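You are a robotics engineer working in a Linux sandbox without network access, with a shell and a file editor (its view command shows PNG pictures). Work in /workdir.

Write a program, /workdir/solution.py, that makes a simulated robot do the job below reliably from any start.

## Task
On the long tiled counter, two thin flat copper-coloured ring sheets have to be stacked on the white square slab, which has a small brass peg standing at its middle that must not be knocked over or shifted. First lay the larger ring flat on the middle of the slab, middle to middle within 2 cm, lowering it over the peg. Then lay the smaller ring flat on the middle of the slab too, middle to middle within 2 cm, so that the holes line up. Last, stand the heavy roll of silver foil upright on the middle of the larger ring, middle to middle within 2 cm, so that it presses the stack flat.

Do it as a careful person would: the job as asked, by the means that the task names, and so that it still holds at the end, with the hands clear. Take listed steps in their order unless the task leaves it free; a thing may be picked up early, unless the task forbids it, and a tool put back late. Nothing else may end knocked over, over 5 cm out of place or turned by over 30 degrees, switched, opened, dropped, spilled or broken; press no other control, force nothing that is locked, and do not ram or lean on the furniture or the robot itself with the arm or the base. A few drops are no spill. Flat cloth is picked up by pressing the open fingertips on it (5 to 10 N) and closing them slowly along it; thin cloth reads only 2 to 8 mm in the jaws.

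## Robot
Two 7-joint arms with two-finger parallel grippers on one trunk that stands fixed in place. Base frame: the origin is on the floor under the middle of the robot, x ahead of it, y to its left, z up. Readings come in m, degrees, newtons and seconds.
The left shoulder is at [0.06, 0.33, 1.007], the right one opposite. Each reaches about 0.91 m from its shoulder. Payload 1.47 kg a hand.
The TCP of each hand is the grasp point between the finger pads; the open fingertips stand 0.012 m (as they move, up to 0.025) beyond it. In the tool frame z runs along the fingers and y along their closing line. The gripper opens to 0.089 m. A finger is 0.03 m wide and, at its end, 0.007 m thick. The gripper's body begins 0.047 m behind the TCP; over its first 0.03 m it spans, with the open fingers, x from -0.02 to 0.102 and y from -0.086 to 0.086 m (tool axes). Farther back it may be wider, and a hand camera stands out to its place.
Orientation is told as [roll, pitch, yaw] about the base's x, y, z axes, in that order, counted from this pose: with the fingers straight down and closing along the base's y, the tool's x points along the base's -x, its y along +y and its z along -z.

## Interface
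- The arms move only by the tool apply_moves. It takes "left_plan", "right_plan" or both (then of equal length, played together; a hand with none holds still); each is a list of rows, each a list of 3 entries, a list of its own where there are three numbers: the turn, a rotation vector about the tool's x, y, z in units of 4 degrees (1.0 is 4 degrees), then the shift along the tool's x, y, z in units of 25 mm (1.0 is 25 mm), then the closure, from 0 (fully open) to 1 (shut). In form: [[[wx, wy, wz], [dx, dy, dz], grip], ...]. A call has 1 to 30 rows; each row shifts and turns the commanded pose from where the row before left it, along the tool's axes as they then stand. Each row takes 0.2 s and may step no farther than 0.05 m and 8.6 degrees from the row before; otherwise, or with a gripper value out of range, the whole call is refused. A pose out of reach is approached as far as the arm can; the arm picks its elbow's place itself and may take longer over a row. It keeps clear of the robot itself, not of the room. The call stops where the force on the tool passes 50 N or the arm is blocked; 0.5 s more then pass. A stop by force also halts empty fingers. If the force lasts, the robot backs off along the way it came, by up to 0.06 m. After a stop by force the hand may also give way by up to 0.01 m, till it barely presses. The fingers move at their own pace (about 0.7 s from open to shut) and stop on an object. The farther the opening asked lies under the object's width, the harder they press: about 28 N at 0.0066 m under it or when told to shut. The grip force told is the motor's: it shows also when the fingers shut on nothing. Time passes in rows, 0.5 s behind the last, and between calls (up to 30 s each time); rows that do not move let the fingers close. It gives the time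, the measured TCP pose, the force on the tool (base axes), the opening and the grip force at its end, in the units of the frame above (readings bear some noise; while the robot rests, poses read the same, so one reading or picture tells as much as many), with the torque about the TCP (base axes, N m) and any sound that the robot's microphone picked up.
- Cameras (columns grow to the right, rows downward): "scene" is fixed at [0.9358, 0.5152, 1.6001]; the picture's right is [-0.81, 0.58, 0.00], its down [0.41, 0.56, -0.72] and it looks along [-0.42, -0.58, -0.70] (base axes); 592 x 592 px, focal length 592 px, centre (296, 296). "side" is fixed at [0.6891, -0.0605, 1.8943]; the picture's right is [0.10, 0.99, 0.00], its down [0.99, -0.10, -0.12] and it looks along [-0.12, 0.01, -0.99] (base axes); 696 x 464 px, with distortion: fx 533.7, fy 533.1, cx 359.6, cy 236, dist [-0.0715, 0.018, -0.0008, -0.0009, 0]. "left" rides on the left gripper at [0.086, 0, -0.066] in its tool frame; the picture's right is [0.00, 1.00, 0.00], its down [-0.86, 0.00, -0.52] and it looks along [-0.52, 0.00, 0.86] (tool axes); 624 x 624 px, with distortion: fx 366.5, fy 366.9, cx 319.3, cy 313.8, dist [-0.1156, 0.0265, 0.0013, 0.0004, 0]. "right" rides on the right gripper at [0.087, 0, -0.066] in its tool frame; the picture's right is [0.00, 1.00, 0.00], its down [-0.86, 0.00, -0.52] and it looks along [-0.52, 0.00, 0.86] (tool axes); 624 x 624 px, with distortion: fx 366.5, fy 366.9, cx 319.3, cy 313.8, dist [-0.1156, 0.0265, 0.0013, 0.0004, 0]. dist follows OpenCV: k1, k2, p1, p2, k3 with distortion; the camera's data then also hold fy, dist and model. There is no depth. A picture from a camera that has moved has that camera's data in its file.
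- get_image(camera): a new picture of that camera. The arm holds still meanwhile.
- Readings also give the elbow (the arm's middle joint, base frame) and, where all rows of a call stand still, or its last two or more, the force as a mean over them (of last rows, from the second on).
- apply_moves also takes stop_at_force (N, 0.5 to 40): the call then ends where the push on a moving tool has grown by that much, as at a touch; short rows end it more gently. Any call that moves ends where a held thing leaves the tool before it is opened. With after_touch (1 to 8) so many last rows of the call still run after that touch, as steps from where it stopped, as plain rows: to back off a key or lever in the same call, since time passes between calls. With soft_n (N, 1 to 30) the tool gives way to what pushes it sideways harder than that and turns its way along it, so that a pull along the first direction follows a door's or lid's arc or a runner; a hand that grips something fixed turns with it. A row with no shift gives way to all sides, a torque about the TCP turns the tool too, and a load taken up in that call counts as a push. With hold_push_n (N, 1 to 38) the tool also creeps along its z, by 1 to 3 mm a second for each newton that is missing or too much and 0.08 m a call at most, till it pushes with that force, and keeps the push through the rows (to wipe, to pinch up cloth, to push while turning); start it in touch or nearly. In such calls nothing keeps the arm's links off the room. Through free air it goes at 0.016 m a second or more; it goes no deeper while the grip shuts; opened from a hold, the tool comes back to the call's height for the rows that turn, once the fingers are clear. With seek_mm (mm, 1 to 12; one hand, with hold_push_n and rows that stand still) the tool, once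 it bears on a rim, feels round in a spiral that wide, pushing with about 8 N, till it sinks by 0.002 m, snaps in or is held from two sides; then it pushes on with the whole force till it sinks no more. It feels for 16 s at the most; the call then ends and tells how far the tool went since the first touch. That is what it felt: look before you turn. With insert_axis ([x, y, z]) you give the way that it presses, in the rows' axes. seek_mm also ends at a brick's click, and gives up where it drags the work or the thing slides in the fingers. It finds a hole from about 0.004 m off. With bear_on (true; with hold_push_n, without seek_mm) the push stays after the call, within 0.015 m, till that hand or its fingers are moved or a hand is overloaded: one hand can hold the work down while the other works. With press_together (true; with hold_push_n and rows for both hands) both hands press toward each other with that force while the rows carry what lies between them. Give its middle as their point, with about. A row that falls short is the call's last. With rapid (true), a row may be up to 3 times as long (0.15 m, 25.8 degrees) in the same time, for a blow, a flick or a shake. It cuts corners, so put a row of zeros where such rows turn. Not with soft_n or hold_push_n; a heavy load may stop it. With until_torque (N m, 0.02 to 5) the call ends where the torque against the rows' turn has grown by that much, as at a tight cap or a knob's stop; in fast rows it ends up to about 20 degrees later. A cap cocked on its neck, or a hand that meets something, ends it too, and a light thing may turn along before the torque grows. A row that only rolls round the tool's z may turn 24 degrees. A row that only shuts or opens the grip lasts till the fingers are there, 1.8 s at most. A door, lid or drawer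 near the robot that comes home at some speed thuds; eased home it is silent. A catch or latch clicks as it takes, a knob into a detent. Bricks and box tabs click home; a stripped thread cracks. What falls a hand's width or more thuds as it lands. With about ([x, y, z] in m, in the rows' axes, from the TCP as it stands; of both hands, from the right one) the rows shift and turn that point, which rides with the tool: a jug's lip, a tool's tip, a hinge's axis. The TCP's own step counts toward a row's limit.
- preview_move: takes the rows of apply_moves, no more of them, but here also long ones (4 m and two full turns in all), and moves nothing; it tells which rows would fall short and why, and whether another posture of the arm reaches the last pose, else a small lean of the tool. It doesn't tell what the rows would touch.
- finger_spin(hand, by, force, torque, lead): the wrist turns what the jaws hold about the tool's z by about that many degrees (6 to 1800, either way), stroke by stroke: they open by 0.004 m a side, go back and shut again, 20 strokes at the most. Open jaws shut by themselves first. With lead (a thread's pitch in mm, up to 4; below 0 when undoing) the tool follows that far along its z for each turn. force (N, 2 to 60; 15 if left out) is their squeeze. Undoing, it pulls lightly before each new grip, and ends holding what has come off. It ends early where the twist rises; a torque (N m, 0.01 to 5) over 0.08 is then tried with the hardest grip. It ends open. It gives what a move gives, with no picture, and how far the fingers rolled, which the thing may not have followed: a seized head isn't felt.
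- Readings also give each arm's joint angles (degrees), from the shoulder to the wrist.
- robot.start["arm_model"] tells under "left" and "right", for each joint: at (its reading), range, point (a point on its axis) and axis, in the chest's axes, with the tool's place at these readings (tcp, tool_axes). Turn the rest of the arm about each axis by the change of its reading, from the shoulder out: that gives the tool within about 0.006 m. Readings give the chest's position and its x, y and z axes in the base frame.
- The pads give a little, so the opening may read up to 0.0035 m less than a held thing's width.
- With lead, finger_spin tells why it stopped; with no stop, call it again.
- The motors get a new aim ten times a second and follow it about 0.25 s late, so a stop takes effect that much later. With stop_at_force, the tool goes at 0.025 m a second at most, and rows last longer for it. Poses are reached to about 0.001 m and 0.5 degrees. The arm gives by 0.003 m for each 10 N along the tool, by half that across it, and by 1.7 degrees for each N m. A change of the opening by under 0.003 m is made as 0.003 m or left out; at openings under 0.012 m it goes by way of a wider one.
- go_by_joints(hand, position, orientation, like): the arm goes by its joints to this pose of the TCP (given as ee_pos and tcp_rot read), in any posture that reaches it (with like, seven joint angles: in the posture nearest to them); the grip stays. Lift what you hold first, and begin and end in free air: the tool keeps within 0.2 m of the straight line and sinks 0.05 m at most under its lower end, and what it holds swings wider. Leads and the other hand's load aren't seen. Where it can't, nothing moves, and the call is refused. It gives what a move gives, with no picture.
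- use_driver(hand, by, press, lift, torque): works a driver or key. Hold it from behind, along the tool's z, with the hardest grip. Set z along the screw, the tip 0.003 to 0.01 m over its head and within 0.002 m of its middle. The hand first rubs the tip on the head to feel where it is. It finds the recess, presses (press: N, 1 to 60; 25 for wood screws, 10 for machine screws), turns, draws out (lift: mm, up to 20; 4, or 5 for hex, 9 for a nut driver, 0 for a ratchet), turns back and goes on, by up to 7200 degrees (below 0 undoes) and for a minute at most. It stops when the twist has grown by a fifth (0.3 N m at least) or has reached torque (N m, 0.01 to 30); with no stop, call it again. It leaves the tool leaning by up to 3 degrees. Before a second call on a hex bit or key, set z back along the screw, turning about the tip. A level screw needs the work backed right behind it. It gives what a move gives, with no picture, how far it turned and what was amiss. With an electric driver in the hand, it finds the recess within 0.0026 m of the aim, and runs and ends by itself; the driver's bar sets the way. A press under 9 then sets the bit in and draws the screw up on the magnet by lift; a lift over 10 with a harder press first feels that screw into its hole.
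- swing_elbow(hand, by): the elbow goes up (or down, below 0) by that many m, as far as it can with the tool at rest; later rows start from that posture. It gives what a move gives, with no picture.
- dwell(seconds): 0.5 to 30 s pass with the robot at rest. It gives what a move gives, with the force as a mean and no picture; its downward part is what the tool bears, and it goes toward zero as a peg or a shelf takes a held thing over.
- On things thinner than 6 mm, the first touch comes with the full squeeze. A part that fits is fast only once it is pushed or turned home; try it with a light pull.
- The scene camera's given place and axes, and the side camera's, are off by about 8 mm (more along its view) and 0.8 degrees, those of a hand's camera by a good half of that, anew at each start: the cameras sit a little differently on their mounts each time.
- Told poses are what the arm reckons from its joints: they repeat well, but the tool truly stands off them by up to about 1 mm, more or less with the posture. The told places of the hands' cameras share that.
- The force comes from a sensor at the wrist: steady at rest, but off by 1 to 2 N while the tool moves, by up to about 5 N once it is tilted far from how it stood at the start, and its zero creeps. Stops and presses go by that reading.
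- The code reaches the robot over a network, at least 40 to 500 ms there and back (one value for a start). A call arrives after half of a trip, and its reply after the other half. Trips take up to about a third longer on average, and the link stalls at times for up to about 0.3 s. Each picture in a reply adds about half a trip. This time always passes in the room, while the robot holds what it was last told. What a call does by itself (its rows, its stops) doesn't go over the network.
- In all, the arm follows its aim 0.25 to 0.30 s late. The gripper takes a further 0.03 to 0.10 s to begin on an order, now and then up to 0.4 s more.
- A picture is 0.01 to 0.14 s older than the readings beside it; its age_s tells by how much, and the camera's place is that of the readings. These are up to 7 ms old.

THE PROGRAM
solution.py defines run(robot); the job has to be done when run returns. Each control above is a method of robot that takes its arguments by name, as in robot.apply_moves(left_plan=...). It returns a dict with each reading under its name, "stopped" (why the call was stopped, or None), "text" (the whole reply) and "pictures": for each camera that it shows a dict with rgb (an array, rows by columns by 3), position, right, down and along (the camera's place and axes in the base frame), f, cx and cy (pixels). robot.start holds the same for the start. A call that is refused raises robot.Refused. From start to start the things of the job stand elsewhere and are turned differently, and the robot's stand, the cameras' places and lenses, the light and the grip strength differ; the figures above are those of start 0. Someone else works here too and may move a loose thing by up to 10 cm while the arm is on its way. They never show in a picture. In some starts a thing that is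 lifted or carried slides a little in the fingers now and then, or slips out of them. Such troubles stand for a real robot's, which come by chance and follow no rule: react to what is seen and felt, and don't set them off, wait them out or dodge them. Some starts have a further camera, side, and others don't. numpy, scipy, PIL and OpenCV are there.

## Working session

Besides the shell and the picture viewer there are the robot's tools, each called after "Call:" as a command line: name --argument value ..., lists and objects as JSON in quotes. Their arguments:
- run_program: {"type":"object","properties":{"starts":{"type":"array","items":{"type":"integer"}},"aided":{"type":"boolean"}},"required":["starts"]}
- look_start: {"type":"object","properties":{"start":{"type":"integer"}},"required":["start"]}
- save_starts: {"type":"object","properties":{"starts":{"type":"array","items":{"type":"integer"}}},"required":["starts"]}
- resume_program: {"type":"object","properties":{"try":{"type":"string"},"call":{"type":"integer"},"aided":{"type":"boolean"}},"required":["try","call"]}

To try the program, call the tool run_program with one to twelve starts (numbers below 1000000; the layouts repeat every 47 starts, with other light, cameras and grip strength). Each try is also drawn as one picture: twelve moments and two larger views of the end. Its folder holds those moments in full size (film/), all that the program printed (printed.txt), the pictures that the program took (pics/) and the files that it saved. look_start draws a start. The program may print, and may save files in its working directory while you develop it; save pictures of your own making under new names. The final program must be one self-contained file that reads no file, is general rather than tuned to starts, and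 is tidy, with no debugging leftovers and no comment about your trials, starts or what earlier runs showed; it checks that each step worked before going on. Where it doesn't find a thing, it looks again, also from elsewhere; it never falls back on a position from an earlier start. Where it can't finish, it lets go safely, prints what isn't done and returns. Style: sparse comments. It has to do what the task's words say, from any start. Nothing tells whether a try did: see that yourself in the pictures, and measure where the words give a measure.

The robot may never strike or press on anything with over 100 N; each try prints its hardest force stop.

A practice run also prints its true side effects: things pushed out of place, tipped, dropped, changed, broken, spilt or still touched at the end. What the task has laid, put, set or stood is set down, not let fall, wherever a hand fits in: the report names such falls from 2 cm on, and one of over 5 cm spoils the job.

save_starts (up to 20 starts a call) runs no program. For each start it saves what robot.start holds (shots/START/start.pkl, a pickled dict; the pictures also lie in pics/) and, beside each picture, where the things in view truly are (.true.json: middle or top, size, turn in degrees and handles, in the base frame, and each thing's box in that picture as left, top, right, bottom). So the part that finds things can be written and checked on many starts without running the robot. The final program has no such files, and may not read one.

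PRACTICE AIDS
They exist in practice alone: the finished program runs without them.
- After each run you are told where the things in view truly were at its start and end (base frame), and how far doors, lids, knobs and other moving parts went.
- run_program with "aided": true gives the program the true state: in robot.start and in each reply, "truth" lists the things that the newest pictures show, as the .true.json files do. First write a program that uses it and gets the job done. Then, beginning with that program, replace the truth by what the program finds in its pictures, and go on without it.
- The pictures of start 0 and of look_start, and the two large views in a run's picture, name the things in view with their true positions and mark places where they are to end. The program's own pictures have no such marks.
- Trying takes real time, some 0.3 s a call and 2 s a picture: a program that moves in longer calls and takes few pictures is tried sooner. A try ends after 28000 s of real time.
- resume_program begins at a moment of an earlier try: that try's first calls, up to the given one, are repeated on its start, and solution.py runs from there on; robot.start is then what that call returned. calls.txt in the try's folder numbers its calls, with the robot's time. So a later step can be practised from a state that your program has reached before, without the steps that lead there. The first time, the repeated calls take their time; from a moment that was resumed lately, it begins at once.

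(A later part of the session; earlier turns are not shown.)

```bash
cd /workdir; cat src/c_plan.py
```

```text
# ---------------------------------------------------------------- planning

# How a part lies in the hand: the opening, and its top's middle and normal in the tool frame.
Grip = namedtuple('Grip', 'part opening top normal')
Grasp = namedtuple('Grasp', 'cost hand grip pose')
Delivery = namedtuple('Delivery', 'cost lean beside over')
Relay = namedtuple('Relay', 'hand grip pose end')
Drag = namedtuple('Drag', 'hand opening pose end hooked')

HELD_WIDTH = {LARGE: (0.019, 0.032), SMALL: (0.063, 0.074), ROLL: (0.031, 0.043)}
STANDOFF = {LARGE: 0.014, SMALL: 0.014, ROLL: 0.045}
HEADROOM = {LARGE: 0.006, SMALL: 0.006, ROLL: 0.024}
SPINS = range(45, 316, 15)


def grips_for(part, lean=0):
    """The small ring is pinched across; the others by their wall, with one finger in the hole."""
    if part is SMALL:
        return [Grip(part, 0.079, np.array([0, 0, tip_length(0.079) - part.height]), -UP)]
    if part is LARGE:
        opening, offset, depth = 0.042, 0.036, tip_length(0.042) - part.height
    else:
        opening, offset, depth = roll_opening(lean), 0.032, -0.013
    return [Grip(part, opening, np.array([0, side * offset, depth]), -UP) for side in (1, -1)]


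def roll_opening(lean):
    """The opening that leaves the inner finger free in the core of the upright roll."""
    return min(OPEN, 0.057 + 0.094 * np.tan(np.radians(lean)))


def outward_spin(grip):
    """The turn of the hand with which leaning gains most reach and tips the part onto its near edge."""
    return 180 if grip.part is SMALL else 90 if grip.top[1] > 0 else 270


def hand_points(opening):
    half, tip = opening / 2, tip_length(opening)
    knuckle = max(half + 0.042, 0.06)
    boxes = [((-0.016, 0, 0.016), (half, half + 0.007 + 0.36 * up), (tip - up,)) for up in (0, 0.02, 0.04)] + [
             ((-0.02, 0.02), (0.015, 0.045, knuckle), (-0.047, -0.077)),
             ((-0.04, 0, 0.04), (0, 0.03, 0.06), (-0.08, -0.12, -0.16, -0.2)),
             ((0.06, 0.102), (0, 0.025), (-0.047, -0.08))]
    points = np.vstack([np.stack(np.meshgrid(*box), -1).reshape(-1, 3) for box in boxes])
    return np.vstack([points, points * [1, -1, 1]])


def underside(grip):
    across = axes_of(-grip.normal)
    return grip.top - grip.normal * grip.part.height + circle(24) @ across.T * grip.part.outer


def loaded_points(grip):
    return np.vstack([hand_points(grip.opening), underside(grip)])


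def carrying(grip, bottom, yaw, normal=UP):
    """The pose that holds a part with the middle of its underside at bottom."""
    up = unit(2 * normal - Pose(0, yaw, normal).axes @ grip.normal)
    return pose_with(grip.top - grip.normal * grip.part.height, bottom, yaw, up)


def lowest_at(pose, grip, z):
    return pose.shifted(UP * (z - pose.points(loaded_points(grip))[:, 2].min()))


class Bench:
    """What is known of the counter, and the plans that follow from it."""

    def __init__(self):
        self.counter = None
        self.turn = 0
        self.places = {}
        self.stack = []
        self.tried = []
        self.grid = np.moveaxis(np.mgrid[0.34:0.95:0.01, -0.7:0.7:0.01, 0:1], 0, -1)[:, :, 0]
        self.bare = np.zeros(self.grid.shape[:2], bool)

    @property
    def slab(self):
        return self.counter + SLAB_HEIGHT

    @property
    def peg(self):
        return at_height(self.places[PEG].top, self.slab + PEG.height)

    @property
    def stack_top(self):
        return self.slab + sum(part.height for part in self.stack)

    def set_counter(self, z):
        rise, self.counter = z - self.counter, z
        self.places = {part: Place(top + UP * rise, normal) for part, (top, normal) in self.places.items()}

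    def off_slab(self, points):
        local = (points - self.peg) @ np.column_stack([heading(self.turn), heading(self.turn + 90)])
        return norm(np.maximum(abs(local) - SLAB_HALF, 0))

    def support(self, points):
        rings = sum(part.height * (norm((points - self.places[part].top)[..., :2]) < part.outer) for part in self.stack)
        return np.where(self.off_slab(points) > 0, self.counter, self.slab + rings)

    def resting(self, part, point):
        """How a part comes to lie over a point: on the lowest plane that nothing sticks through."""
        disc = np.vstack([circle(36) * radius for radius in np.linspace(0, part.outer, 9)])
        slopes = np.vstack([circle(24) * slope for slope in np.arange(0, 0.3, 0.015)])
        heights = (self.support(point + disc) - slopes @ disc.T).max(axis=1)
        normal = unit(UP - slopes[heights.argmin()])
        return Place(at_height(point, heights.min()) + normal * part.height, normal)

    def nearest_rest(self, part, seen):
        shifts = np.vstack([circle(1 + 6 * k) * 0.003 * k for k in range(4)])
        rests = [self.resting(part, seen.top - seen.normal * part.height + shift) for shift in shifts]
        return min(rests, key=lambda rest: norm(np.r_[rest.top - seen.top, 0.06 * (rest.normal - seen.normal)]))

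    def gap(self, points, *ignore):
        """The least sideways distance from the points to anything that is as high as they are."""
        gaps = [0.1]
        if 'slab' not in ignore:
            gaps.append(self.off_slab(points[points[:, 2] < self.slab + 0.003]).min(initial=0.1))
        for part, place in self.places.items():
            if part not in ignore:
                low = points[points[:, 2] < place.top[2] + (0.008 if part is ROLL else 0.002)]
                gaps.append(norm(low[:, :2] - place.top[:2]).min(initial=1) - part.outer)
        return min(gaps)

    def path_gap(self, hand, poses, shape, *ignore):
        path = poses[:1] + [pose for a, b in zip(poses, poses[1:]) for pose in a.toward(b, 0.015, 12)]
        if not reaches(hand, *path, spare=min(0.003, reach_left(hand, poses[0]) - 0.001)):
            return -1
        low_arm = [forearm_points(hand, pose) for pose in path if tilt_of(pose.up) > 45]
        return self.gap(np.vstack([pose.points(shape) for pose in path] + low_arm), *ignore)

    def lookout(self, hand, point, yaw):
        """A pose clear of everything from which the hand's camera sees the point."""
        for lean in range(0, 66, 3):
            up = leaning(azimuth(hand, point), lean)
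            height = max(0.085, self.counter + 0.125 - point[2])
            pose = pose_with(np.array([0.02, 0, height / up[2]]), point, yaw, up)
            if reaches(hand, pose, spare=0.012):
                return pose
        return None

    def grasps(self, hand, part, place, lean=0):
        """The roomiest grasp for each way of gripping; leaning, the fingers tip the part as they close."""
        toward = azimuth(hand, place.top)
        ignore = (part, 'slab', *self.stack) if place.top[2] - part.height > self.counter + 0.003 else (part,)
        top, up = place
        if lean:
            rim, up = heading(toward) * part.outer + UP * part.height, leaning(toward, lean)
            top = top - rim + axes_of(up) @ rim
        found = []
        for grip in grips_for(part, lean):
            shape, options = hand_points(grip.opening), []
            for spin in [outward_spin(grip)] if lean else SPINS:
                pose = pose_with(grip.top, top, toward - spin, up)
                near = pose.back(STANDOFF[part])
                above = reaches(hand, pose, near) and self.lookout(hand, place.top, pose.yaw)
                gap = self.path_gap(hand, [above, near, pose], shape, *ignore) if above else -1
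                if gap > 0.005:
                    cost = abs(spin - outward_spin(grip)) / 1000 - 10 * min(gap, 0.03) + 200 * self.dip(pose, grip)
                    repeats = sum(pose.distance(earlier) < 0.025 for earlier in self.tried)
                    options.append(Grasp(cost + 0.2 * repeats, hand, grip, pose))
            found += sorted(options, key=lambda option: option.cost)[:1]
        return sorted(found, key=lambda option: option.cost)

    def dip(self, pose, grip):
        """How far the closing fingertips would have to dip into what lies under them; below zero there is room."""
        tips = pose.points(hand_points(grip.opening - 0.005))
        return max(-0.003, (self.support(tips) - tips[:, 2]).max())

    def over_peg(self, hand, grip, yaw, lean):
        """A part that is set down leaning slips back as it rights itself, so it is held a little beyond the peg."""
        part, toward, slope = grip.part, azimuth(hand, self.peg), np.sin(np.radians(lean))
        bottom = self.peg + UP * (HEADROOM[part] + part.inner * slope) + heading(toward) * 0.3 * part.height * slope
        pose = carrying(grip, bottom, yaw, leaning(toward, lean))
        room_for_finger = 0.008 * unit(flat(pose.at - bottom)) * (part is LARGE)
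        return pose.shifted(room_for_finger)

    def deliveries(self, hand, grip, start=None):
        """Poses beside and over the peg, the handiest first; the hand leans only as far as its reach demands."""
        part, toward, shape = grip.part, azimuth(hand, self.peg), loaded_points(grip)
        found = []
        for lean in range(0, 33):
            for spin in [outward_spin(grip) + k for k in (0, -10, 10)] if lean else SPINS:
                over = self.over_peg(hand, grip, toward - spin, lean)
                beside = over.shifted(heading(over.yaw) * (part.outer + 0.022))
                down = lowest_at(over, grip, self.stack_top + 0.004)
                poses = [self.low(beside, grip), beside, over, down, down.back(STANDOFF[part])]
                if reaches(hand, *poses) and self.path_gap(hand, poses, shape, part, PEG, *self.stack) > 0.008:
                    effort = 2 * norm(beside.at - start.at) + abs(over.yaw - start.yaw) / 1000 if start else 0
                    found.append(Delivery(effort + lean / 20, lean, beside, over))
            if found:
                break
        return sorted(found, key=lambda delivery: delivery.cost)

    def delivery(self, hand, grip, start):
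        """The best delivery that there is a low way to, and that way."""
        for delivery in self.deliveries(hand, grip, start)[:8]:
            route = self.route(hand, grip, self.low(start, grip), self.low(delivery.beside, grip))
            if route:
                return delivery._replace(cost=delivery.cost + 0.1 * len(route)), route
        return None

    def low(self, pose, grip):
        """The pose at carrying height: a ring has little way to fall, the roll has room to sag."""
        return lowest_at(pose, grip, self.slab + 0.03 if grip.part is ROLL else self.stack_top + 0.007)

    def way_out(self, pose, grip):
        """Up to carrying height, away from what the part is touching; from on or round the peg, by way of above it."""
        part, away = grip.part, flat(pose.points(grip.top) - self.peg)
        if norm(away) > part.outer + 0.012:
            low, shape = self.low(pose, grip), loaded_points(grip)
            nudged = [low] + [low.shifted(way) for way in circle(12) * 0.01]
            return [max(nudged, key=lambda pose: min(0.007, self.gap(pose.points(shape), part)))]
        round_peg = norm(away) < part.inner
        eased = pose.shifted(UP * 0.003 + (-0.2 * away if round_peg else 0.003 * unit(away)))
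        high = lowest_at(eased, grip, self.peg[2] + HEADROOM[part])
        out = high.shifted((heading(180) if round_peg else unit(away)) * (part.outer + 0.022) - away)
        return [eased, high, out, self.low(out, grip)]

    def route(self, hand, grip, start, goal):
        """A low way round the roll and the peg; the roomiest one if none is roomy enough."""
        sagged = underside(grip) + [0, 0, 0.02 * (grip.part is ROLL)]
        shape, ignore = np.vstack([loaded_points(grip), sagged]), (grip.part,)
        detours = [at_height(np.add(start.at, goal.at) / 2 + radius * way, 0)
                   for radius in (0.04, 0.08, 0.12, 0.16, 0.22) for way in circle(12)]
        detours.sort(key=lambda via: norm(flat(via - start.at)) + norm(flat(via - goal.at)))
        routes = [[goal]] + [[self.low(Pose(via, yaw, up), grip), goal] for via in detours
                             for yaw, up in (((start.yaw + goal.yaw) / 2, unit(start.up + goal.up)), start[1:], goal[1:])]
        wanted = min(0.02, 0.9 * min(self.gap(end.points(shape), *ignore) for end in (start, goal)))
        best_gap, best = 0.003, None
        for route in routes:
            gap = self.path_gap(hand, [start] + route, shape, *ignore)
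            if gap > best_gap:
                best_gap, best = gap, route
                if gap >= wanted:
                    break
        return best

    def rest_pose(self, grip, pose, origin):
        """The first pose on the way back to the origin in which the part would lie on the bare counter."""
        for back in [pose] + pose.toward(origin, 0.01, 5):
            rim = at_height(back.points(grip.top), self.counter) + circle(24) * grip.part.outer
            if self.gap(rim, grip.part) > 0.015:
                return back._replace(up=origin.up)
        return origin

    def note_bare(self, view):
        self.bare |= looks_bare(view, self.grid + UP * self.counter)
        for place in self.places.values():
            self.bare |= norm((self.grid - place.top)[..., :2]) < 0.06

    def free_spots(self, part, reach=0.72):
        """Bare places on the counter, the nearest to the part first."""
        top_only = self.bare & np.pad(self.bare, ((4, 0), (0, 0)))[:-4]  # the front face looks like the top
        roomy = distance_transform_edt(np.pad(top_only, 1))[1:-1, 1:-1] * 0.01 > part.outer + 0.03
        spots = self.grid[::2, ::2][roomy[::2, ::2]] + UP * self.counter
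        for centre in spots[np.argsort(norm(spots - self.places[part].top))]:
            near = min(norm(flat(centre - shoulder)) for shoulder in SHOULDERS.values()) < reach
            if near and self.gap(centre + circle(24) * part.outer, part) > 0.025:
                yield Place(centre + UP * part.height, UP)

    def best_stacking(self, hands, part, place, lean=0):
        options = []
        for hand in hands:
            for grasp in self.grasps(hand, part, place, lean):
                way = self.way_out(grasp.pose, grasp.grip)
                plan = reaches(hand, *way, spare=0) and self.delivery(hand, grasp.grip, way[-1])
                if plan:
                    options.append(grasp._replace(cost=grasp.cost + plan[0].cost))
        return min(options, key=lambda option: option.cost, default=None)

    def usable(self, hands, part, place, to_stack=True):
        """Whether one of the hands can take the part from there, with reach to spare."""
        for hand in hands:
            farther = place._replace(top=place.top + heading(azimuth(hand, place.top)) * 0.02)
            if self.grasps(hand, part, farther) and (not to_stack or self.best_stacking([hand], part, place)):
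                return True
        return False

    def placers(self, part):
        """The hands that can put the part over the peg with little or the least lean."""
        plans = {hand: [plan for grip in grips_for(part) for plan in self.deliveries(hand, grip)] for hand in SHOULDERS}
        leans = {hand: min(plan.lean for plan in plans[hand]) for hand in plans if plans[hand]}
        return [hand for hand in sorted(leans, key=leans.get) if leans[hand] <= max(6, min(leans.values()) + 2)]

    def relay(self, grasp, takers):
        """Where to set a part down for the other hand."""
        _, hand, grip, start = grasp
        for place in self.free_spots(grip.part):
            if self.usable(takers, grip.part, place):
                toward = azimuth(hand, place.top)
                for spin in sorted(SPINS, key=lambda spin: abs(toward - spin - start.yaw))[:10]:
                    pose = pose_with(grip.top, place.top, toward - spin, UP)
                    poses = [pose.back(max(0.03, STANDOFF[grip.part])), pose]
                    if (reaches(hand, *poses) and self.path_gap(hand, poses, hand_points(grip.opening), grip.part) > 0.015
                            and self.route(hand, grip, self.way_out(start, grip)[-1], self.low(pose, grip))):
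                        return Relay(hand, grip, start, pose)
        return None

    def fingertip_at(self, hand, part, point, opening, side=0):
        """The least leaning pose that sets the corner of a fingertip on a point of a ring."""
        top = self.places[part].top
        toward, corner = azimuth(hand, top), np.array([-0.015, side, tip_length(opening)])
        ignore = (part, 'slab') if self.support(top) > self.counter else (part,)
        for lean in range(25, 64, 2):
            pose = pose_with(corner, point, toward - 180, leaning(toward, lean))
            above = reaches(hand, pose, pose.shifted(UP * 0.014)) and self.lookout(hand, top, pose.yaw)
            if above:
                gap = self.path_gap(hand, [above, pose.shifted(UP * 0.014), pose], hand_points(opening), *ignore)
                return pose if gap > 0.005 else None
        return None

    def hooks(self, part):
        top = self.places[part].top
        opening, sides = (0.014, [0]) if part is LARGE else (0.042, [0.0245, -0.0245])
        found = [(hand, opening, pose) for hand in SHOULDERS for side in sides
                 if (pose := self.fingertip_at(hand, part, at_height(top, self.support(top)), opening, side))]
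        return sorted(found, key=lambda hook: tilt_of(hook[2].up))

    def pulls(self, part, places):
        """The straight pulls, with a fingertip in a ring's hole, that bring it to any of the places."""
        top, hooks = self.places[part].top, self.hooks(part)
        rim = at_height(top, self.counter) + circle(24) * part.outer
        room = min(0.012, 0.8 * self.gap(rim, part))
        for place in places if hooks else []:
            way = flat(place.top - top)
            if min(self.gap(rim + way * t, part) for t in np.linspace(0, 1, 16)) < room:
                continue
            for hand, opening, start in hooks:
                end = start.shifted(way + unit(way) * (part.inner - 0.005 - opening / 2 * (part is LARGE)))
                poses = [start, end, end.shifted(UP * 0.014), self.lookout(hand, place.top, end.yaw)]
                if poses[-1] and self.path_gap(hand, poses, hand_points(opening), part) > 0.008:
                    yield place, Drag(hand, opening, start, end, hooked=True)
                    break

    def drag(self, part, takers, to_stack):
        pulls = self.pulls(part, self.free_spots(part))
        return next((pull for place, pull in pulls if self.usable(takers, part, place, to_stack)), None)

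    def sidestep(self, part):
        """A first pull round something, to where a straight one can follow."""
        then = copy(self)
        for place, pull in islice(self.pulls(part, self.free_spots(part, 0.86)), 0, 40, 4):
            then.places = {**self.places, part: place}
            if norm(place.top - self.places[part].top) > 0.04 and then.drag(part, SHOULDERS, False):
                return pull
        return None

    def tug(self, part):
        """For a ring whose hole is out of reach: a short pull with the fingertips pressed on its near rim."""
        top = self.places[part].top
        for hand in SHOULDERS:
            inward = -heading(azimuth(hand, top))
            start = self.fingertip_at(hand, part, top + inward * (part.outer - 0.008), 0.014)
            if start and tilt_of(start.up) > 35:
                end = start.shifted(inward * 0.04)
                if self.path_gap(hand, [start, end], hand_points(0.014), part) > 0.008:
                    return Drag(hand, 0.014, start, end, hooked=False)
        return None

    def next_step(self, part):
        """The grasp for stacking the part, or else a relay or a drag that brings it within reach."""
        place, placers = self.places[part], self.placers(part)
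        others = [hand for hand in SHOULDERS if hand not in placers]
        for lean in (0, 4, 8, 12, 16) if part is ROLL else (0,):
            relays = (self.relay(grasp, placers) for hand in others for grasp in self.grasps(hand, part, place, lean))
            step = (self.best_stacking(placers, part, place, lean) or next(filter(None, relays), None)
                    or self.best_stacking(others, part, place, lean))
            if step:
                return step
        if part is ROLL:
            return None
        return self.drag(part, placers, True) or self.drag(part, others, False) or self.sidestep(part) or self.tug(part)
```

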